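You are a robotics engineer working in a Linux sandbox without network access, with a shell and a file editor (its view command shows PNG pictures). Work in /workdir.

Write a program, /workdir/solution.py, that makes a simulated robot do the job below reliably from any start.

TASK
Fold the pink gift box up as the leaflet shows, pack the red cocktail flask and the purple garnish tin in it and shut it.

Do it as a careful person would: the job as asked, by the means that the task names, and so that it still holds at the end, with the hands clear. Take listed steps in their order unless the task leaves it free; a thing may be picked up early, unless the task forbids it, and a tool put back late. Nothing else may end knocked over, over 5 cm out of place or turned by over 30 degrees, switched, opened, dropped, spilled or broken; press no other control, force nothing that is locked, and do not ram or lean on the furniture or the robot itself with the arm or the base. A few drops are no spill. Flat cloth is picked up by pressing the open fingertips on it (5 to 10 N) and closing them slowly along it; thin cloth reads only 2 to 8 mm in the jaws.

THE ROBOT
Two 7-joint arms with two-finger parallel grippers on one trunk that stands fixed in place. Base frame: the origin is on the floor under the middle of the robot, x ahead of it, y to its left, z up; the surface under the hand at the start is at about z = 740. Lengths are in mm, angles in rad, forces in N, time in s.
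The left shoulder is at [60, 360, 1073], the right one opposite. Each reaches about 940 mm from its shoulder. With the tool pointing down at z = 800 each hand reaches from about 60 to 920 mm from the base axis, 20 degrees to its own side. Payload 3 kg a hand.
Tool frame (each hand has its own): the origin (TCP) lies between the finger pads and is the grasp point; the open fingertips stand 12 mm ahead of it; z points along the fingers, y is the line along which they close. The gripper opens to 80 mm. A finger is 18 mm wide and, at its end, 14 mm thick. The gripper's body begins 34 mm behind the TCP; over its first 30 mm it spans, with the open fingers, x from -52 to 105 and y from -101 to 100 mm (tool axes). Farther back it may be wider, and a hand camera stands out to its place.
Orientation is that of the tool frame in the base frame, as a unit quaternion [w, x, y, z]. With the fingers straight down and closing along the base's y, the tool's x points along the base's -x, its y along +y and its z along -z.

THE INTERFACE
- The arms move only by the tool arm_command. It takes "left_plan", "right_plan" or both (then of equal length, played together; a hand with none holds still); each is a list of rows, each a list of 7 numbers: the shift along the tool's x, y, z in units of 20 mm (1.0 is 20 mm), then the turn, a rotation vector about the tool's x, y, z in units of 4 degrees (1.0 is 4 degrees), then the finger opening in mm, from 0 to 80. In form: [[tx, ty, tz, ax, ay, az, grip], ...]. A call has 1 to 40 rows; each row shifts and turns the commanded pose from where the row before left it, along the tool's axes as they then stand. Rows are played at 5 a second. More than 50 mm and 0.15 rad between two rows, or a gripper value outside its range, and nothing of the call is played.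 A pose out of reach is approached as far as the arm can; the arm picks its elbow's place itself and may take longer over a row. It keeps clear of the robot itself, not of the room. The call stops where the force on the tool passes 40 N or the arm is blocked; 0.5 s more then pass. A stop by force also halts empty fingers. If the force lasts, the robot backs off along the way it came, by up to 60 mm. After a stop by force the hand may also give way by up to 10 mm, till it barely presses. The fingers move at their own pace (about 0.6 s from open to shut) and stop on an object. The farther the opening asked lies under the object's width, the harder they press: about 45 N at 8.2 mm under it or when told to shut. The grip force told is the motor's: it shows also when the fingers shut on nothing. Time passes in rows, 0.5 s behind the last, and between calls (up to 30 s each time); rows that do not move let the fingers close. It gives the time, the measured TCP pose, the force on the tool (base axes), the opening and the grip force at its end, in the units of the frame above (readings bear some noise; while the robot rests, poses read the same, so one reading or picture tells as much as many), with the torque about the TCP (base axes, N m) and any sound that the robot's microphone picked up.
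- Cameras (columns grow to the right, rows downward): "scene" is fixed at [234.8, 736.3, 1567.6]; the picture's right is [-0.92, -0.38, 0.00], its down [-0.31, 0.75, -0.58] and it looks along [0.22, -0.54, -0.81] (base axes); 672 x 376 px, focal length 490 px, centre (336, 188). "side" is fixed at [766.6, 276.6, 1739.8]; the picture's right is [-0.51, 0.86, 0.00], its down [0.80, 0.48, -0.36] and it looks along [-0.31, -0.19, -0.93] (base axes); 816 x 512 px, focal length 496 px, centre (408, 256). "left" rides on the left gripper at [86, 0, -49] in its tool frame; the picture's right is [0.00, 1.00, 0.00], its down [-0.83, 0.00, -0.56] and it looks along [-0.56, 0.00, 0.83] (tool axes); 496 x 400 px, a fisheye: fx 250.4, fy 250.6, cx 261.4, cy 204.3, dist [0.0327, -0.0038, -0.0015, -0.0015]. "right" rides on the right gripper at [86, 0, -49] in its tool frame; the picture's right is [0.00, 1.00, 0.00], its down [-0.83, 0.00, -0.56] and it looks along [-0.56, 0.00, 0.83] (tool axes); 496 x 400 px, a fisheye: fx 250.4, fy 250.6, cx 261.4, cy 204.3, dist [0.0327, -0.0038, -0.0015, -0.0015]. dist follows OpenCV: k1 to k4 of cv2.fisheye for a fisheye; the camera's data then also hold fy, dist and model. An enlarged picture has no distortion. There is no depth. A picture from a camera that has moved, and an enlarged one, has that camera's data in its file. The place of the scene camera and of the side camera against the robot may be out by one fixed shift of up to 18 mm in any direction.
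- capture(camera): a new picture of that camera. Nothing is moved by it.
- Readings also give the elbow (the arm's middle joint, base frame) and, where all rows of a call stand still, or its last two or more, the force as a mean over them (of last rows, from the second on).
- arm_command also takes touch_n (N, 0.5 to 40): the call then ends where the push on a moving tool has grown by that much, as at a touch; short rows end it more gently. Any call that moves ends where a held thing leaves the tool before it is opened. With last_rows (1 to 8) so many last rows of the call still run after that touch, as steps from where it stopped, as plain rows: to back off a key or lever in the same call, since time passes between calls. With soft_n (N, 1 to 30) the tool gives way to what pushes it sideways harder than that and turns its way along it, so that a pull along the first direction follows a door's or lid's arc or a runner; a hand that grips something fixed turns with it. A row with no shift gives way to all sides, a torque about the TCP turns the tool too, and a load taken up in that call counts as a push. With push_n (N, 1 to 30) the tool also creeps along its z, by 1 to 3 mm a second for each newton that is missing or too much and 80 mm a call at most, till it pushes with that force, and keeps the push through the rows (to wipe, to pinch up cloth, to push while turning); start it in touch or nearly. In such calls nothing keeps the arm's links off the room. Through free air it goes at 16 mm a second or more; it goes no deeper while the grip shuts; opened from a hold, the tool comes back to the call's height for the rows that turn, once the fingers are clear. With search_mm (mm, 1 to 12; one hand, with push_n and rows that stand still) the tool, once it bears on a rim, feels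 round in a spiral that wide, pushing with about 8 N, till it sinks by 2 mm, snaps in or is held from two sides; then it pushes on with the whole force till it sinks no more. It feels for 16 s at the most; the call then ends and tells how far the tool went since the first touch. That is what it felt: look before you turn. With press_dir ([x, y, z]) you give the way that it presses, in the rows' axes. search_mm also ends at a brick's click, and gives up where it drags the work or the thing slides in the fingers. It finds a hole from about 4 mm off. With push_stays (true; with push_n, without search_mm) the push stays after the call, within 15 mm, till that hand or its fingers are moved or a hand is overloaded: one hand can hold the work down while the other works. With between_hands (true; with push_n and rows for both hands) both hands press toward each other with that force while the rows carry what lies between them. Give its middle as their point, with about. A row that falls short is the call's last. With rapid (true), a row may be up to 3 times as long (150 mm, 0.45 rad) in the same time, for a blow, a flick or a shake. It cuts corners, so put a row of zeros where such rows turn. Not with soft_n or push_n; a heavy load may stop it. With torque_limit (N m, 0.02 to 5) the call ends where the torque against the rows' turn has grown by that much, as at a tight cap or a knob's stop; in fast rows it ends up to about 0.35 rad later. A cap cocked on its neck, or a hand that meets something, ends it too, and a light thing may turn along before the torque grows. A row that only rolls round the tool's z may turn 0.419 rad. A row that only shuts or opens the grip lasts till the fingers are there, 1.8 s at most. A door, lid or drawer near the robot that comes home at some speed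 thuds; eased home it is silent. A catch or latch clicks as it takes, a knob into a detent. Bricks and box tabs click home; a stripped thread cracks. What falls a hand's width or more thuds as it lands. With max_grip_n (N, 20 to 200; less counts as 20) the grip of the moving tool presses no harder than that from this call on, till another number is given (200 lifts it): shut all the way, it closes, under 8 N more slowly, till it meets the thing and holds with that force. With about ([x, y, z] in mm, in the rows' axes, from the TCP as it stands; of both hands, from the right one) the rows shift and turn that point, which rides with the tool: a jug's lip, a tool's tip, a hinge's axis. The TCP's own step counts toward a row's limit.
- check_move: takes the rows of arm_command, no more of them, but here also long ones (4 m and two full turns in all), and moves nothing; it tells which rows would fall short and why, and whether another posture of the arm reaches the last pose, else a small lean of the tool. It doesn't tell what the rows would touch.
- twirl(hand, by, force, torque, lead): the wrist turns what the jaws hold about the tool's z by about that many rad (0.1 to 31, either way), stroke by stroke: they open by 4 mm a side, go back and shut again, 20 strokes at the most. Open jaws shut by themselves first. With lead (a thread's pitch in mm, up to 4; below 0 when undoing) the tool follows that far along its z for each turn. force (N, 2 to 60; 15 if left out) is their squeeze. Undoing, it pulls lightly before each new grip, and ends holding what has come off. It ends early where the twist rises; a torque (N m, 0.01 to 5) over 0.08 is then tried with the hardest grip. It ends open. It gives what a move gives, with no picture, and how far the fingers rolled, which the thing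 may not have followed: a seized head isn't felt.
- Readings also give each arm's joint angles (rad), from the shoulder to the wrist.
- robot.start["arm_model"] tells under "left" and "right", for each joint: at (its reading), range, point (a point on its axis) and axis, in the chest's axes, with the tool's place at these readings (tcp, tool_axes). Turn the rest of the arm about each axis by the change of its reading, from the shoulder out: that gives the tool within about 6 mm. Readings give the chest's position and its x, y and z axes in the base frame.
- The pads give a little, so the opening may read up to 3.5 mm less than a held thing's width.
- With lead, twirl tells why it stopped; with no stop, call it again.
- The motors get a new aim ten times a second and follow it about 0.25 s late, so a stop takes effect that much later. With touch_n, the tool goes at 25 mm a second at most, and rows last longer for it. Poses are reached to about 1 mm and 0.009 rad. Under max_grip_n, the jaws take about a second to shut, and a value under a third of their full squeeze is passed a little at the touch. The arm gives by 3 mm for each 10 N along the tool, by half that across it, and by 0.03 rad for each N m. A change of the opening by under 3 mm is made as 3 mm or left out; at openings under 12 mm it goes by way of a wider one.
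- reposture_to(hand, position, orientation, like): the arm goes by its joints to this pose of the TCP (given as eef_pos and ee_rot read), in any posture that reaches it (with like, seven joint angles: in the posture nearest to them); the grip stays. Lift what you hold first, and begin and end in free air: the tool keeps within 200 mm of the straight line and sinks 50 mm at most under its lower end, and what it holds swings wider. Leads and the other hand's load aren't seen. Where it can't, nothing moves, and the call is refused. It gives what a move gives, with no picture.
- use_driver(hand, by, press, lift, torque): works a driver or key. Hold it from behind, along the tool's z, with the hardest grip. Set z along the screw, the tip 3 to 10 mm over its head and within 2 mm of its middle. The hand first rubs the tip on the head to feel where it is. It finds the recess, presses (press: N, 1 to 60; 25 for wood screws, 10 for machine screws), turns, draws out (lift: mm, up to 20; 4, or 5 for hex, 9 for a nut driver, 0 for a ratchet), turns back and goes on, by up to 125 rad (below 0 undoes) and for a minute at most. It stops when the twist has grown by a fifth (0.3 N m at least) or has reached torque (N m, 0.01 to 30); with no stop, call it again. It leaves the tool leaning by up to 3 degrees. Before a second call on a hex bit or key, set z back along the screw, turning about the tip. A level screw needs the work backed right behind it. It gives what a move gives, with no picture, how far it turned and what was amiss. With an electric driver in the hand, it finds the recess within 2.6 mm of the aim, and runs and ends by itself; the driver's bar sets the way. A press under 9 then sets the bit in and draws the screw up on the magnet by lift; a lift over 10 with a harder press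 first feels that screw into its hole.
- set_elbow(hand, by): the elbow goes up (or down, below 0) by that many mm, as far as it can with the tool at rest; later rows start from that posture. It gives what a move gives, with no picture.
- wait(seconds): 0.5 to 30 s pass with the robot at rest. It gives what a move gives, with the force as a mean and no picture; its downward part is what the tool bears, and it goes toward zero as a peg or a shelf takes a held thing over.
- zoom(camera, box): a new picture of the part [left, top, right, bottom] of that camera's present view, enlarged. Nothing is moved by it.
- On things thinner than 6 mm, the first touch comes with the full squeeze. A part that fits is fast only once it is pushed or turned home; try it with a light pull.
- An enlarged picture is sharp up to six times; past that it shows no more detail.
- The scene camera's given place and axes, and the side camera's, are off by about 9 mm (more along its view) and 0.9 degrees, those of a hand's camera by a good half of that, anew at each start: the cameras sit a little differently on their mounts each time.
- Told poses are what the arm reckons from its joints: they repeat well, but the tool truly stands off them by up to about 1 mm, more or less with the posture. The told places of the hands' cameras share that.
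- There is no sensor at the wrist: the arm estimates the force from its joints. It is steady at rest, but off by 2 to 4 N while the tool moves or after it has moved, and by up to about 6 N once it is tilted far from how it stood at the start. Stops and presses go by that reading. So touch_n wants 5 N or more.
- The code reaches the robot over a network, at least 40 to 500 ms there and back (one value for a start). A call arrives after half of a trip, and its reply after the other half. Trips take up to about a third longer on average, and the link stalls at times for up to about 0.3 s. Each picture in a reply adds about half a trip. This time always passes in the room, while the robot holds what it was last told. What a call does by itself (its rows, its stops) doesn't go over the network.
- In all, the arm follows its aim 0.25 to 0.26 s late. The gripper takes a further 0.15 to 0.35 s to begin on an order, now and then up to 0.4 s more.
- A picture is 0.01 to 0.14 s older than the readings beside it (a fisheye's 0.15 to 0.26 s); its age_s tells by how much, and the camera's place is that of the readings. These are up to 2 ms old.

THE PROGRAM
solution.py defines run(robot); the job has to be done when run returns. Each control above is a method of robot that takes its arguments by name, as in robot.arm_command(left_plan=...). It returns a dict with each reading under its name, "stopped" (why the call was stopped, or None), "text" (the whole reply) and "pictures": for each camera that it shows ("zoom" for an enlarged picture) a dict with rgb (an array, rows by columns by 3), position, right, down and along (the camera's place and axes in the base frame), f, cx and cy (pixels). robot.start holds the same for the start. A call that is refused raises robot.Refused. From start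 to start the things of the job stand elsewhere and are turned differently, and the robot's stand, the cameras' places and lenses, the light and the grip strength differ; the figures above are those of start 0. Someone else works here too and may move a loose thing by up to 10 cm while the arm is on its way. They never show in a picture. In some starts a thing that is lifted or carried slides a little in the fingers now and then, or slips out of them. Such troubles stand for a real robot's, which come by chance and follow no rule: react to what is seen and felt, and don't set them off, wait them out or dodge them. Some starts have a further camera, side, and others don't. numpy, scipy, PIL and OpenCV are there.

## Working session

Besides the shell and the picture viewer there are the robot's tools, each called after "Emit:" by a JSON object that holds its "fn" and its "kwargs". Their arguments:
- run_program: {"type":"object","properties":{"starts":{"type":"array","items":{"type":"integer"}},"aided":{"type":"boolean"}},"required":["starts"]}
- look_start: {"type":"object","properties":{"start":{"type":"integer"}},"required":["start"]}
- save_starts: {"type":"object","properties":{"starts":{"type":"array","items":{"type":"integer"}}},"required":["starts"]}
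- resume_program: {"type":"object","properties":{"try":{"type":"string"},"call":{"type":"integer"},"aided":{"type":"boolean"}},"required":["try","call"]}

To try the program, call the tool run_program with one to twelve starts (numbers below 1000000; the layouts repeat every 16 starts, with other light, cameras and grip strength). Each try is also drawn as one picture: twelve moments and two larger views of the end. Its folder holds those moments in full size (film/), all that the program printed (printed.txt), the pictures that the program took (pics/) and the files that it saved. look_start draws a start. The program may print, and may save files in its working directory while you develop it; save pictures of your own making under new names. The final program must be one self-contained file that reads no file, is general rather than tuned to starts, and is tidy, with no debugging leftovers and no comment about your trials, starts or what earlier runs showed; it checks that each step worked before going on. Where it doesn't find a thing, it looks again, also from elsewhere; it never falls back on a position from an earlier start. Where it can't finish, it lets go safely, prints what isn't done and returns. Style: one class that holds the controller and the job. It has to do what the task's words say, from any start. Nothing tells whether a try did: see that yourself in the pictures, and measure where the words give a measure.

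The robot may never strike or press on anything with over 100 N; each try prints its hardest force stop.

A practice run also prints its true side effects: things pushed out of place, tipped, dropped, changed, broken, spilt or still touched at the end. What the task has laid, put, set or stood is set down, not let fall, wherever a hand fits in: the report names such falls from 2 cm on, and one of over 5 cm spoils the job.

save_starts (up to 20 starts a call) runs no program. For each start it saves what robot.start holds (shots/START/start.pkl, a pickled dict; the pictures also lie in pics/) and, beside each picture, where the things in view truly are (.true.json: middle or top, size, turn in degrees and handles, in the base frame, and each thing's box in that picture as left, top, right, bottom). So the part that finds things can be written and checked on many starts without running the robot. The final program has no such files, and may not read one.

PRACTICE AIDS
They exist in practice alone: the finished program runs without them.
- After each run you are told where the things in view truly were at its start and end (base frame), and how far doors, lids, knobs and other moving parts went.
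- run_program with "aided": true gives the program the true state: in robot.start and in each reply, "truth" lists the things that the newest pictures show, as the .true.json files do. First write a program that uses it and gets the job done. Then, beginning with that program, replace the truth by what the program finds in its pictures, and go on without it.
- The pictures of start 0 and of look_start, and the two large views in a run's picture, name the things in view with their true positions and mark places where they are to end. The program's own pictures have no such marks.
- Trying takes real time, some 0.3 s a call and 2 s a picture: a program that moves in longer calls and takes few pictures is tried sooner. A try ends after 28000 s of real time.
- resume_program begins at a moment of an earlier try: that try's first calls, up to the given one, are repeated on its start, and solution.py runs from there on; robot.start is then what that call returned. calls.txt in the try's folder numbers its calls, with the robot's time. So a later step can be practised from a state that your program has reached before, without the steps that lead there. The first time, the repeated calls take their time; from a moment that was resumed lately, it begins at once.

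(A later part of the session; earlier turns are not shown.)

```bash
cd /workdir; wc -l src/*.py
```

```text
   25 src/a2_init.py
  154 src/a_head.py
   47 src/b2_things.py
  255 src/b_see.py
  326 src/c_move.py
  521 src/d_hold.py
  396 src/e_job.py
 1724 total
```

```bash
cd /workdir; python3 dev/trace.py 068_start34 59 118 -b -c | cut -c1-220
```

```text
#59 60 park/travel l[361.   28.5 288. ] F[-1  1  0] g80.1 r[-373.5  168.5  103. ] F[ 0 -2  0] g75.9 c458 elbow-elbow T(555,152,102) 
#61 62 park/travel l[360.9  28.4 288.1] F[-2 -1  1] g80.1 r[-292.6  181.9  288.6] F[0 1 0] g79.8 c402 elbow-strap  
#64 66 approach/travel l[360.9  28.4 288.1] F[0 1 1] g80.1 r[-39.3 -25.6  76. ] F[ 2 -2  3] g79.8 d[-1.4 -0.6 -1.8] c297 hand-motor  
#66 68 raise_near_side/press l[361.1  27.7 288. ] F[0 1 2] g80.1 r[-37.6 -26.1  13. ] F[3 0 1] g79.8 c307 hand-motor  
#67 69 raise_near_side/press l[361.   27.7 288.1] F[0 1 2] g80.1 r[-37.9 -25.7   8.5] F[ 2 -1  4] g79.5 c307 hand-motor T(554,152,103) 
#68 71 raise_near_side/press l[360.9  27.9 288.2] F[0 1 2] g80.1 r[-38.  -25.7   8.3] F[ 2  1 16] g79.5 d[ 0.6 -2.1  6.7] c307 hand-motor  
#69 73 raise_near_side/press l[361.   28.1 288.3] F[0 1 2] g80.1 r[-37.9 -25.7   8.2] F[ 4 -1 24] g79.5 d[ 1.3 -3.3 11.7] c309 hand-motor  
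#70 74 travel/straighten l[361.1  28.6 288.5] F[-1  1  1] g80.1 r[-37.9 -25.7   8.2] F[ 3  0 24] g79.5 d[ 1.3 -3.3 11.7] c309 hand-motor  
#72 77 look/travel l[209.6  20.5 140.3] F[1 1 1] g80.1 r[-37.9 -25.7   8.2] F[ 4 -1 24] g79.5 d[ 1.3 -3.3 11.7] c176 motor-motor  
#75 81 prise/travel l[ 30.4 144.9   7.2] F[ 0 -1  1] g60.0 r[-38.8 -26.5   8.2] F[ 4  0 24] g79.5 d[ 1.2 -3.3 11.7] c53 hand-hand T(555,152,103) 
#76 84 fold/prise l[ 30.4 144.6  -0.3] F[0 1 6] g60.0 r[-38.8 -26.5   8.2] F[ 4 -1 24] g79.5 d[ 1.2 -3.3 11.7] c52 hand-hand  
#77 86 fold/prise l[ 30.4 144.4  -0.1] F[ 3 29 11] g60.0 d[-0.1  9.5  0.1] r[-38.8 -26.5   8.2] F[ 4 -2 23] g79.5 d[ 1.2 -3.3 11.7] c49 hand-hand  
#78 88 fold/prise l[ 30.5 134.    3.3] F[1 1 6] g59.7 d[ -0.3  17.5 -29.6] r[-40.4 -28.    8.6] F[1 0 5] g79.8 d[-0.5 -4.8 12.1] c39 hand-hand T(558,151,101) stopped in row 4 (right hand): the force on the tool passed it
#79 89 stand_clear/let_go l[ 30.5 134.1   3.5] F[0 1 3] g60.0 r[-40.4 -28.    8.6] F[ 2 -1  2] g79.8 c38 hand-hand  
#80 90 let_go/grip l[ 30.4 134.1   3.5] F[0 1 3] g60.0 r[-40.4 -28.1   8.6] F[ 2 -1  2] g79.8 c38 hand-hand  
#81 91 stand_clear/let_go l[ 20.9 133.9  83.1] F[-2  0  0] g60.0 r[-40.4 -28.3   8.6] F[ 3 -2  1] g79.8 c42 hand-motor  
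#82 92 release/rise l[ 20.8 133.9  82.9] F[-1  2  0] g60.0 r[-40.3 -28.   98.1] F[ 2 -2  2] g79.8 c33 hand-hand  
#84 96 park/travel l[ 20.8 134.   83. ] F[-1  0  0] g60.0 r[-292.3  180.4  288.2] F[ 1 -2  0] g79.8 c150 l6-hand  
#86 99 park/travel l[360.4  30.4 288.4] F[-1  0  2] g80.1 d[0.4 2.3 0.4] r[-292.2  180.4  288.2] F[ 0 -2  0] g79.8 c416 strap-motor  
#87 101 find_box/overviews l[264.   59.5 288.1] F[-1  0  0] g80.1 r[-292.5  180.9  288.3] F[ 0 -3  0] g79.8 c342 motor-motor  
#90 102 travel/straighten l[265.3  67.8 288.3] F[-1 -1  1] g80.1 r[-293.3  178.9  288.2] F[ 0 -2  0] g79.8 c337 strap-motor  
#92 105 park/travel l[362.2  38.5 288. ] F[0 0 0] g80.1 r[-293.3  178.9  288.2] F[ 1 -2  0] g79.8 c408 strap-motor  
#95 108 approach/travel l[362.2  38.4 288. ] F[0 0 2] g80.1 r[-38.1 -25.4  77.7] F[ 2 -3  2] g79.8 c301 hand-motor  
#97 110 raise_near_side/press l[361.9  38.4 288. ] F[0 0 1] g80.1 r[-37.7 -25.4  12.7] F[3 0 2] g79.8 c308 hand-motor  
#98 111 raise_near_side/press l[361.8  38.4 288. ] F[0 0 1] g80.1 r[-37.9 -25.1   8.6] F[2 1 4] g79.8 c310 hand-motor  
#99 113 raise_near_side/press l[361.8  38.6 288.1] F[0 0 1] g80.1 r[-38.  -25.    8.4] F[ 3  0 14] g79.8 d[ 0.6 -1.4  6.8] c310 hand-motor  
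#100 115 raise_near_side/press l[361.8  38.7 288.2] F[0 0 1] g80.1 r[-38.1 -25.    8.3] F[ 5 -1 24] g79.8 d[ 1.4 -3.  13.3] c311 hand-motor  
#101 116 travel/straighten l[362.   39.1 288.2] F[ 0 -1  0] g80.1 r[-38.1 -25.    8.3] F[ 4 -1 24] g79.8 d[ 1.4 -3.  13.3] c311 hand-motor  
#103 120 look/travel l[210.   20.4 140.2] F[ 0 -1  1] g80.1 r[-38.1 -25.    8.3] F[ 5  0 24] g79.8 d[ 1.4 -3.  13.3] c174 motor-motor  
#106 124 prise/travel l[ 30.2 144.8   6.8] F[-1 -2  2] g60.0 r[-38.8 -25.5   8.3] F[ 4  0 25] g79.5 d[ 1.3 -2.8 13.3] c50 hand-hand  
#107 126 fold/prise l[ 30.5 145.    1. ] F[ 1  0 10] g60.3 d[-0.1 -0.1  2.9] r[-38.8 -25.5   8.3] F[ 4  0 25] g79.5 d[ 1.3 -2.8 13.3] c50 hand-hand  
#108 129 fold/prise l[ 31.4 138.2   1. ] F[ 0 10  3] g60.0 d[ 0.8  4.5 -0.6] r[-39.5 -26.3   8.1] F[ 4 -2 24] g79.5 d[ 0.7 -3.6 13.1] c43 hand-hand T(559,151,101) 
#109 131 fold/prise l[ 31.3 121.3  34.3] F[ 3 15  6] g59.7 d[1.2 5.4 1.4] r[-39.9 -28.1   8.3] F[ 4 -6 23] g79.2 d[ 0.2 -5.4 13.3] c34 hand-hand T(562,151,100) s+43 
#110 133 raise_near_side/fold l[30.3 93.4 43.2] F[0 5 3] g60.3 r[-40.  -28.2   8.3] F[ 4 -6 22] g79.2 d[ 0.2 -5.5 13.3] c15 hand-hand s+79 
#111 138 fold/dwell l[30.3 93.4 43.2] F[0 5 3] g60.3 r[-39.9 -28.1   8.3] F[ 4 -6 23] g79.2 d[ 0.2 -5.4 13.3] c15 hand-hand  
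#112 140 raise_near_side/fold l[ 30.6 139.  102.2] F[-1 -2  0] g60.0 r[-39.9 -28.1   8.3] F[ 4 -6 22] g79.2 d[ 0.2 -5.4 13.3] c40 hand-motor T(562,150,100) s+44 
#113 142 travel/straighten l[ 30.3 139.3 102.5] F[-1 -1 -1] g60.0 r[-40.  -28.    8.3] F[ 3 -5 23] g79.2 d[ 0.1 -5.3 13.3] c41 hand-motor  
#115 145 look/travel l[210.2  20.7 139.7] F[-2  2  1] g80.1 r[-40.  -27.9   8.3] F[ 3 -5 23] g79.2 d[ 0.2 -5.2 13.3] c176 motor-motor T(561,150,100) 
#117 147 release/rise l[210.9  26.8 139.2] F[-2  1  0] g80.1 r[-38.4 -25.5  98. ] F[ 0 -3  1] g79.8 c155 motor-motor T(561,150,101) s+43 
#118 148 travel/straighten l[210.9  26.9 139.4] F[-2  2  0] g80.1 r[-38.4 -25.6  97.9] F[ 0 -2  2] g79.8 c155 motor-motor  
```

```bash
cd /workdir && cat src/a_head.py src/a2_init.py src/c_move.py
```

```text
"""Fold the pink gift box, pack the flask and the tin, and shut the lid.

Box axes: u runs from the lid end to the front, v across it, z up; the origin
is the middle of the base, on the table. Lengths are in mm, angles in degrees.
"""
from contextlib import contextmanager, suppress
from itertools import islice, product

import cv2
import numpy as np
from scipy.spatial.distance import cdist
from scipy.spatial.transform import Rotation

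TABLE = 740.0
UP = np.array([0.0, 0.0, 1.0])
DOWN = np.diag([-1.0, 1.0, -1.0])   # fingers down, camera toward the robot
HANDS = ('left', 'right')
OTHER = {'left': 'right', 'right': 'left'}
SHOULDER = {'left': np.array([60.0, 360.0]), 'right': np.array([60.0, -360.0])}
PARK = {'left': np.array([450.0, 500.0, 1040.0]), 'right': np.array([440.0, -170.0, 1040.0])}
LOOKOUT = {'left': np.array([440.0, 400.0, 1040.0]), 'right': PARK['right']}
ELBOW_OUT = {'left': 0.3, 'right': 0.1}     # the third joint's angle (rad) at which the arms have most room
CRAMPED, REACH = 345.0, 785.0       # an upright hand works between these distances from its shoulder

TIP = 12.0                          # fingertips ahead of the TCP
PAD_HALF = 8.8                      # half the width of a fingertip
PAD_THICK = 14.3
HAND_BLOCKS = (((-26, 26), (-101, 101), (-95, -34)),    # body, camera and wrist, in the tool's axes
               ((26, 105), (-20, 20), (-70, -34)), ((-40, 40), (-40, 40), (-240, -95)))
CARD_HALF = 1.4                     # half the thickness of the card
CREASE_Z = 1.5                      # creases above the table

WALL = 53.0                         # from the foot crease to the top of a wall
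RIM = 6.8                           # the narrow top of the front wall
STRIP = ('front', 'rim', 'inner')   # the panels that make the front wall
SIDE_V, EAR_U, END_U = 76.5, 78.2, 81.5
LID, WING_V, WING, FLAP = 153.0, 72.3, 44.0, 43.8
FLAP_U = -END_U - WALL - LID
POSE = ('x', 'y', 'yaw')
MOUNT = {(hand, k): 6.0 if k < 3 else 0.6 for hand in HANDS for k in range(6)}   # how far a camera may be out

THINGS = {'flask': (52.0, 90.0), 'tin': (52.0, 52.0)}   # width and length of the body
SWEEP = {'flask': 74.0, 'tin': 50.0}                    # how far it reaches from the fingers, with a margin
THING_HEIGHT = 18.0
LOW_GRIP, HIGH_GRIP = 3.0, 8.7      # fingertips above the table; a high grip keeps the hand above the box's walls
LEANS = (0, 15, 25, 35, 45)         # a hand that leans reaches farther
LEEWAY = 28.0                       # what the fingers need beside the card
CAP = 19.0                          # of the flask, beyond its body

AREA = ((200.0, 1100.0), (-700.0, 850.0))   # where things are looked for
CELL, FINE_CELL = 5.0, 2.0
MAP_ORIGIN = np.array([340.0, 140.0])       # the base's middle in the map of panels
EDGE_NOISE = 2.0                            # pixels
EDGE_ON = 0.15                              # a panel seen under a flatter angle (rad) shows no pink


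def rot(axis, degrees):
    """Rotation matrix about an axis."""
    axis = np.asarray(axis, float)
    return cv2.Rodrigues(axis * (np.radians(degrees) / np.linalg.norm(axis)))[0]


def unit(degrees):
    """Unit vector in a plane."""
    return np.array([np.cos(np.radians(degrees)), np.sin(np.radians(degrees))])


def upright(heading):
    """Turn of a tool that points down with its camera toward a heading."""
    return rot(UP, heading + 180) @ DOWN


def ramp(value, low, high):
    """0 at low, 1 at high and level beyond them."""
    return np.clip((value - low) / (high - low), 0, 1)


def part(kind, sign):
    """Name of the panel of a pair that lies on the given side of v."""
    return kind + ('+' if sign > 0 else '-')


def blank_panels():
    """The flat blank: name -> (parent, point on the crease, way out, outline).

    The side of an outline that closes it, last corner to first, is its crease.
    """
    def both(half):
        return half + [(u, -v) for u, v in half[::-1]]

    panels = {
        'base': (None, None, None, both([(-81.5, 76.5), (81.5, 76.5)])),
        'front': ('base', (81.5, 0), (1, 0), both([(81.5, 77.8), (134.5, 77.8)])),
        'rim': ('front', (134.5, 0), (1, 0), both([(134.5, 75.0), (141.3, 75.0)])),
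        'inner': ('rim', (141.3, 0), (1, 0), both(
            [(141.3, 73.8), (191.4, 70.8), (191.4, 59), (194.4, 57), (194.4, 26), (191.4, 24)])),
        'back': ('base', (-81.5, 0), (-1, 0), both([(-81.5, 76.3), (-134.5, 76.3)])),
        'lid': ('back', (-134.5, 0), (-1, 0), both([(-134.5, 73.0), (-288.3, 73.0)])),
        'flap': ('lid', (-288.0, 0), (-1, 0), both([(-288.3, 67), (-332.1, 55.3)])),
    }
    side = [(-78.2, 76.5), (-78.2, 129.3), (78.2, 129.3), (78.2, 76.5)]
    wing = [(-141.8, 72.3), (-143.8, 81), (-150.2, 90), (-160.3, 99), (-174, 108),
            (-190, 116.3), (-263.8, 116.3), (-281, 72.3)]
    for sv in (1, -1):
        panels[part('side', sv)] = ('base', (0, sv * SIDE_V), (0, sv), [(u, sv * v) for u, v in side])
        panels[part('wing', sv)] = ('lid', (0, sv * WING_V), (0, sv), [(u, sv * v) for u, v in wing])
        for su, kind, end in ((1, 'front ear', 137.3), (-1, 'back ear', 139.0)):
            ear = [(78.2, 79.5), (end, 79.5), (end, 117.3), (end - 19.8, 127.5), (78.2, 127.5)]
            panels[part(kind, sv)] = (part('side', sv), (su * EAR_U, 0), (su, 0),
                                      [(su * u, sv * v) for u, v in ear])
    return panels


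def outline_samples(panels, spacing=7.0):
    """Points along all outlines, with their tangents and outward normals.

    'kind' is 0 at a corner, 1 on a crease, 2 on a cut edge and 3 in a tab slot.
    """
    rows = []
    for index, (parent, _, _, outline) in enumerate(panels.values()):
        corners = np.array(outline, float)
        winding = np.sign(cv2.contourArea(corners.astype(np.float32), True))
        for k, start in enumerate(corners):
            step = corners[(k + 1) % len(corners)] - start
            length = np.linalg.norm(step)
            along = step / length
            out = winding * np.array([along[1], -along[0]])
            joined = any(p[0] == list(panels)[index] and out @ p[2] > 0.99 for p in panels.values())
            kind = 1 if joined or parent is None or k == len(corners) - 1 else 2
            count = int(round(length / spacing))
            rows.append([*start, *along, *out, index, 0])
            rows += [[*(start + step * (j + 0.5) / count), *along, *out, index, kind] for j in range(count)]
    rows += [[74.5, sv * v, 0, 1, 1, 0, 0, 3] for sv in (1, -1) for v in np.arange(28, 57, spacing)]
    rows = np.array(rows)

    def spatial(first):
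        return np.column_stack([rows[:, first:first + 2], np.zeros(len(rows))])
    return {'at': spatial(0), 'along': spatial(2), 'out': spatial(4),
            'panel': rows[:, 6].astype(int), 'kind': rows[:, 7].astype(int)}


PANELS = blank_panels()
SAMPLES = outline_samples(PANELS)
OPEN_BOX = {**dict.fromkeys(PANELS, 90.0), 'back': 40.0, 'lid': 0.0, 'flap': 50.0}    # as it stands to be packed
RINGS = [np.flatnonzero((SAMPLES['panel'] == i) & (SAMPLES['kind'] < 3)) for i in range(len(PANELS))]


def read(image, pixels):
    """Values of an image at sub-pixel places; zero outside of it."""
    grid = (np.asarray(pixels, np.float32) - 0.5).reshape(-1, pixels.shape[-2], 2)
    values = cv2.remap(image, grid[..., 0], grid[..., 1], cv2.INTER_LINEAR)
    return values.reshape(pixels.shape[:-1] + image.shape[2:])


class GiftBoxJob:
    """Sees with the two hand cameras, moves both arms and does the job step by step.

    One hand holds the card while the other folds a panel. Card springs back, so
    panels are bent past their place and held there for a while.
    """

    def __init__(self, robot):
        self.robot = robot
        self.reading = robot.start
        self.aim = {hand: self.pose(hand) for hand in HANDS}
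        self.opening = {hand: float(np.clip(self.reading[hand + '_gripper_width'], 0, 80)) for hand in HANDS}
        self.elbows = dict(ELBOW_OUT)
        self.home = {}              # each arm's joint angles at its place of rest
        self.holder = None          # the hand that holds the card
        self.pinching = False       # whether it does so by the near side wall, or by pressing
        self.clicks = self.tries = 0
        self.cast = {}              # the table's colour in each camera
        self.state = dict.fromkeys([*POSE, *PANELS, *MOUNT, 'tipped'], 0.0)
        self.edge = self.table_end = self.station = None
        self.things = {}
        self.panel_map = np.zeros((280, 540), np.float32)
        for index, panel in enumerate(PANELS.values()):
            cv2.fillPoly(self.panel_map, [np.rint(panel[3] + MAP_ORIGIN - 0.5).astype(np.int32)], index + 1)

    # ------------------------------------------------------------ arms

    def call(self, control, **arguments):
        """Use one of the robot's controls and keep its readings."""
        try:
            reply = getattr(self.robot, control)(**arguments)
        except self.robot.Refused as refusal:
            raise RuntimeError(f'the robot refused: {refusal}') from refusal
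        if 'left_eef_pos' in reply:
            self.reading = reply
            self.clicks += sum(line.count('click') for line in reply['text'].splitlines() if line.startswith('heard'))
        return reply

    def pose(self, hand):
        """Measured place and turn of a tool."""
        w, x, y, z = self.reading[hand + '_ee_rot']
        return np.array(self.reading[hand + '_eef_pos'], float), Rotation.from_quat([x, y, z, w]).as_matrix()

    def force(self, hand):
        return np.array(self.reading.get(hand + '_mean force', self.reading[hand + '_ft_force']))

    def width(self, hand):
        return self.reading[hand + '_gripper_width']

    def tip_height(self, hand):
        """How far the lowest edge of a hand's fingertips is above the table."""
        place, axes = self.pose(hand)
        reach = np.abs(axes[2, :2]) @ [PAD_HALF, (self.width(hand) + PAD_THICK) / 2]
        return place[2] + TIP * axes[2, 2] - reach - TABLE

    def rows(self, hand, way, step, turn, gradual=False):
        """Rows that take a hand along a way of (place, turn) or (place, turn, opening).

        The fingers move at the start of each leg or, if gradual, in steps along it.
        """
        (place, axes), opening, rows = self.aim[hand], self.opening[hand], []
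        for goal, goal_axes, *change in way:
            before, opening = opening, change[0] if change else opening
            spin = Rotation.from_matrix(axes.T @ goal_axes).as_rotvec()
            count = max(1, int(np.ceil(max(np.linalg.norm(goal - place) / step, np.linalg.norm(spin) / turn))))
            for left in range(count)[::-1]:
                lag = gradual * 4 * int((before - opening) * left / count / 4)
                rows.append([*(axes.T @ (goal - place) / count / 20), *(np.degrees(spin) / count / 4), opening + lag])
                axes = axes @ Rotation.from_rotvec(spin / count).as_matrix()
            place, axes = goal, goal_axes
        return [[float(value) for value in row] for row in rows], opening

    def play(self, ways, step=40.0, turn=0.14, rest=0, gradual=False, **options):
        """Move hands along their ways together, then rest for some rows; raises if they are stopped."""
        plans = {}
        for hand, way in ways.items():
            plans[hand], self.opening[hand] = self.rows(hand, way, step, turn, gradual)
            self.aim[hand] = way[-1][:2] if way else self.aim[hand]
        length = max(map(len, plans.values())) + rest
        for hand, plan in plans.items():
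            plan += [[0.0] * 6 + [float(self.opening[hand])]] * (length - len(plan))
        for first in range(0, length, 40):
            try:
                reply = self.call('arm_command', **options,
                                  **{hand + '_plan': plan[first:first + 40] for hand, plan in plans.items()})
                if reply['stopped']:    # both hands start anew from where they are
                    self.aim = {hand: self.pose(hand) for hand in HANDS}
                if reply['stopped'] or 'out of reach' in reply['text']:
                    raise RuntimeError(reply['stopped'] or 'a pose is out of reach')
            except RuntimeError:
                self.aim.update({hand: self.pose(hand) for hand in ways})
                raise

    def move(self, hand, way, **options):
        self.play({hand: way}, **options)

    def grip(self, hand, opening):
        """Open or shut the fingers; gives how far apart they end."""
        self.opening[hand] = opening
        self.move(hand, [], rest=2)
        return self.width(hand)

    def dwell(self, seconds):
        self.call('wait', seconds=seconds)

    def feasible(self, *legs):
        """Whether the arms can follow these (hand, way) legs, one hand after the other."""
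        for step, turn in ((50, 0.15), (100, 0.3), (250, 0.7), (1000, 1.5)):
            parts = [self.rows(hand, way, step, turn)[0] for hand, way in legs]
            if sum(map(len, parts)) <= 40:
                break
        plans = {hand + '_plan': [row if other == hand else [0.0] * 6 + [float(self.opening[hand])]
                                  for (other, _), rows in zip(legs, parts) for row in rows]
                 for hand, _ in legs}
        return not any('short' in key for key in self.call('check_move', **plans))

    @staticmethod
    def heading(hand, axes):
        """Where a hand's camera points round the vertical, counted within the range of its wrist."""
        low = -55 if hand == 'left' else 55
        return (np.degrees(np.arctan2(axes[1, 0] + axes[0, 1], axes[0, 0] - axes[1, 1])) - low) % 360 + low

    def routes(self, hand, goal, opening, lowest=130.0):
        """Ways to a pose over the top of the box: straight, then by the hand's own side."""
        top = max(TABLE + lowest, self.outline(self.state)[:, 2].max() + 60)
        own = self.axes[:, 0] * (1 if hand == 'left' else -1)

        def raised(pose, extra=0.0):
            return np.array([*pose[0][:2], max(pose[0][2], top + extra)]), pose[1]

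        def aside(pose):
            return pose[0] + own * max(0, 200 - own @ (pose[0] - self.at(0, 0, 0))), pose[1]

        def across(start, end):
            first, last = self.heading(hand, start[1]), self.heading(hand, end[1])
            halfway = [((start[0] + end[0]) / 2, upright((first + last) / 2))] if abs(first - last) > 100 else []
            return [(*pose, opening) for pose in halfway + [end]]
        for extra in (0, 80):
            start, end = raised(self.aim[hand], extra), raised(goal, extra)
            yield [start, *across(start, end), goal]
            yield [start, aside(start), *across(aside(start), aside(end)), end, goal]

    def straighten(self, hand):
        """Bring an elbow, which wanders as the arm moves, to where it keeps the arm clear of the other one."""
        for _ in range(7):
            joints, place = np.array(self.reading[hand + '_joint angles']), self.pose(hand)[0]
            twist = joints[2] - self.elbows[hand]
            free = place[2] > TABLE + 90 and np.linalg.norm(place - self.pose(OTHER[hand])[0]) > 200
            if abs(twist) < 0.15 or not free:
                return
            like = joints + np.clip(twist, -0.5, 0.5) * np.array([np.cos(joints[1]), 0, -1, 0, 0, 0, 0])
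            if np.linalg.norm(place - PARK[hand]) < 20 and abs(twist) > 0.6:
                like = self.home.get(hand, like)
            with suppress(RuntimeError):
                self.call('reposture_to', hand=hand, position=place.tolist(),
                          orientation=list(self.reading[hand + '_ee_rot']), like=like.tolist())
            self.aim[hand] = self.pose(hand)

    @contextmanager
    def elbow_at(self, hand, angle):
        """Keep an elbow farther in or out than usual for a while."""
        self.elbows[hand] = angle
        try:
            yield
        finally:
            self.elbows[hand] = ELBOW_OUT[hand]
        self.straighten(hand)

    def travel(self, hand, goal, opening=80.0, **options):
        """Go to a pose in free air by the first route that is open; a twisted arm goes by its place of rest."""
        twisted = abs(self.reading[hand + '_joint angles'][2]) > max(1.1, self.elbows[hand] + 0.5)
        if twisted and self.width(hand) < self.opening[hand] + 5 and goal[0] is not PARK[hand]:
            with suppress(RuntimeError):
                self.park(hand)
        self.straighten(hand)
        for way in self.routes(hand, goal, opening, **options):
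            if self.feasible((hand, way)):
                self.move(hand, way, rest=2)
                self.aim[hand] = self.pose(hand)
                return
        raise RuntimeError(f'the {hand} hand finds no way')

    def rise(self, hand, height):
        """Take the load off a hand and lift it straight up."""
        place, axes = self.pose(hand)[0], self.aim[hand][1]
        self.move(hand, [(place, axes), (place + UP * height, axes)])

    def let_go(self, hand, opening=36.0, back=35.0, up=60.0):
        """Open the fingers, draw them back along themselves and lift the hand away."""
        self.move(hand, [(self.pose(hand)[0], self.aim[hand][1])])
        self.grip(hand, max(opening, self.opening[hand]))
        place, axes = self.aim[hand]
        place = place - axes[:, 2] * back
        outward = self.axes[:, 0] * -(axes[:, 2] @ self.axes[:, 0])     # the way it leans, from the other hand
        self.move(hand, [(place, axes), (place + (UP + 2 * outward) * up, axes)])

    def release(self):
        """The holding hand lets the card go."""
        hand, self.holder = self.holder, None
        if hand and self.pinching:
            self.let_go(hand)
            if self.state['inner'] < 80:    # only the locked front keeps the wall from springing back
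                self.state[self.side(1)] = min(self.state[self.side(1)], 76.0)
        elif hand:
            self.rise(hand, 90)

    def park(self, *hands):
        """Take hands up to their places of rest."""
        for hand in hands or sorted(HANDS, key=lambda name: -self.aim[name][0][2]):
            if np.linalg.norm(self.aim[hand][0] - PARK[hand]) > 20:
                self.travel(hand, (PARK[hand], DOWN))
                self.home.setdefault(hand, np.array(self.reading[hand + '_joint angles']))

    # ------------------------------------------------------------ poses at the box

    @property
    def facing(self):
        """1 while the front of the box points to the robot's left, else -1."""
        return 1 if unit(self.state['yaw'])[1] >= 0 else -1

    @property
    def axes(self):
        """The box's axes, turned so that u points to the robot's left and v toward it."""
        return rot(UP, self.state['yaw'] + 90 * (1 - self.facing))

    def at(self, u, v, z):
        return np.array([self.state['x'], self.state['y'], TABLE]) + self.axes @ np.array([u, v, z], float)

    def side(self, sv):
        """Name of the near (1) or the far (-1) side wall."""
        return part('side', sv * self.facing)

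    def tool(self, point, azimuth, lean_u=0.0, lean_v=0.0, spot=(0, 0, TIP)):
        """The pose that puts a spot of the tool on a point of the box.

        The camera points along the azimuth (0 is +u); the wrist leans toward +u and +v.
        """
        axes = self.axes @ rot((1, 0, 0), -lean_v) @ rot((0, 1, 0), lean_u) @ upright(azimuth)
        return self.at(*point) - axes @ np.array(spot, float), axes

    def on_tips(self, point, azimuth, lean):
        """The pose whose lowest edge of the fingertips is at a point."""
        slope = self.tool(point, azimuth, lean)[1][2, 0]
        return self.tool(point, azimuth, lean, spot=(-PAD_HALF * np.sign(round(slope, 2)), 0, TIP))

    def along_u(self, u, z, lean, offset, v=0.0):
        """The pose with the fingers closing along u and this offset from between their tips at (u, z)."""
        sign = np.sign(self.tool((0, 0, 0), 90, lean)[1][:, 1] @ self.axes[:, 0])
        return self.tool((u, v, z), 90, lean, spot=(0, sign * offset, TIP))

    def astride(self, u, azimuth, angle, radius, lean=0.0):
        """The pose astride the near side wall when that stands at an angle."""
        v, z = np.array([SIDE_V, CREASE_Z]) + radius * unit(angle)
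        pose = self.tool((u, v, z), azimuth, lean, 90 - angle, (0, 0, 0))
        return self.pitched(pose, -END_U, -self.state['back'] * self.state['tipped'])

    @staticmethod
    def swung(pose, centre, axis, degrees):
        """A pose turned about an axis through a centre."""
        turn = rot(axis, degrees)
        return centre + turn @ (pose[0] - centre), turn @ pose[1]

    def pitched(self, pose, u, degrees):
        """A pose turned about a line across the box, on the table; the lid end goes up."""
        return self.swung(pose, self.at(u, 0, 0), self.axes[:, 1], degrees)

    # ------------------------------------------------------------ looking

    def capture(self, hand):
        return self.make_view(hand, self.call('capture', camera=hand)['pictures'][hand])

    def fit(self, views, state, panels=()):
        """Fit the box's pose and folds to views; gives the state, or None if they do not bear it out."""
        spread = {'x': 8.0, 'y': 8.0, 'yaw': 3.0}
        spread.update({name: 2.0 for name in PANELS if state[name] > 10})
        for last in (False, True):
            fitted = self.scan(views, self.refine(views, state, spread, (14, 9, 5))[0], panels)
            fitted, _, count, share = self.refine(views, fitted, {**spread, **dict.fromkeys(panels, 5.0)}, (5, 3, 3))
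            if count >= 40 and share >= 0.66:
                return fitted
            if not last:
                state = self.slide(views, state)
        return None

    def observe(self, hand, *panels):
        """Measure the box, above all these panels, from where a hand is; gives how far it had moved."""
        state = self.fit([self.capture(hand)], self.state, panels)
        if state is None:
            raise RuntimeError('the box does not look as it should')
        moved = np.hypot(state['x'] - self.state['x'], state['y'] - self.state['y'])
        moved += 2 * abs(state['yaw'] - self.state['yaw'])
        self.state = state
        return moved

    def viewpoint(self, hand, end=False):
        """The pose at a hand's own end of the box from which it sees the work."""
        if hand == 'left':
            return self.tool((210, 20, 140), 0)
        if end:
            return self.tool((-390, 40, 140), 135)
        if self.state['back'] < 8:
            return self.tool((-200, 20, 140), 180)
        rocking = self.state['tipped'] or self.state['flap'] < 35       # this takes the left hand far over
        return self.tool((-300 if rocking else -200, 70, 260), 90)

    def look(self, hand, *panels, end=False):
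        """Take a hand to its viewpoint, the other one out of its way, and measure the box."""
        viewpoint, other = self.viewpoint(hand, end), OTHER[hand]
        if other != self.holder and np.linalg.norm(viewpoint[0] - self.aim[other][0]) < 150:
            self.travel(other, self.viewpoint(other))
        if np.linalg.norm(viewpoint[0] - self.aim[hand][0]) > 15:
            self.travel(hand, viewpoint)
        self.observe(hand, *panels)

    def approach(self, hand, goal, opening):
        """Travel to a pose over the box and make sure that the box is still there."""
        self.travel(hand, goal, opening)
        if self.observe(hand) > 25:
            raise RuntimeError('the box has been moved')

    def overviews(self):
        """Pairs of pictures of the table from above, each from other places."""
        self.park()
        for shift in ((0, 0, 0), (120, -120, 40), (60, 120, 40), (-70, 0, 80)):
            self.play({hand: [(LOOKOUT[hand] + shift, DOWN)] for hand in HANDS}, rest=2)
            yield [self.capture(hand) for hand in HANDS]

    def find_box(self, *panels):
        """Find the box again from above, wherever it is and whether or not it lies on its lid."""
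        guesses = [self.state]
        if 'back' in panels and self.state['lid'] < 10:
            guesses.append({**self.state, 'tipped': not self.state['tipped']})
        for views in self.overviews():
            fits = [self.fit(views, guess, panels) or self.fit(views, self.search_table(views, guess), panels)
                    for guess in guesses]
            if any(fits):
                self.state = max(filter(None, fits), key=lambda state: self.agreement(views, state))
                return
        raise RuntimeError('the box is not to be seen')

    def find(self, name, hand='right'):
        """Find the flask or the tin, first from where a hand is."""
        found = self.find_thing([self.capture(hand)], name)
        if not found:
            found = next(filter(None, (self.find_thing(views, name) for views in self.overviews())), None)
        if not found:
            raise RuntimeError(f'the {name} is not to be seen')
        moved = np.linalg.norm(found[0] - self.things[name][0]) if name in self.things else np.inf
        self.things[name] = found
        return moved
```

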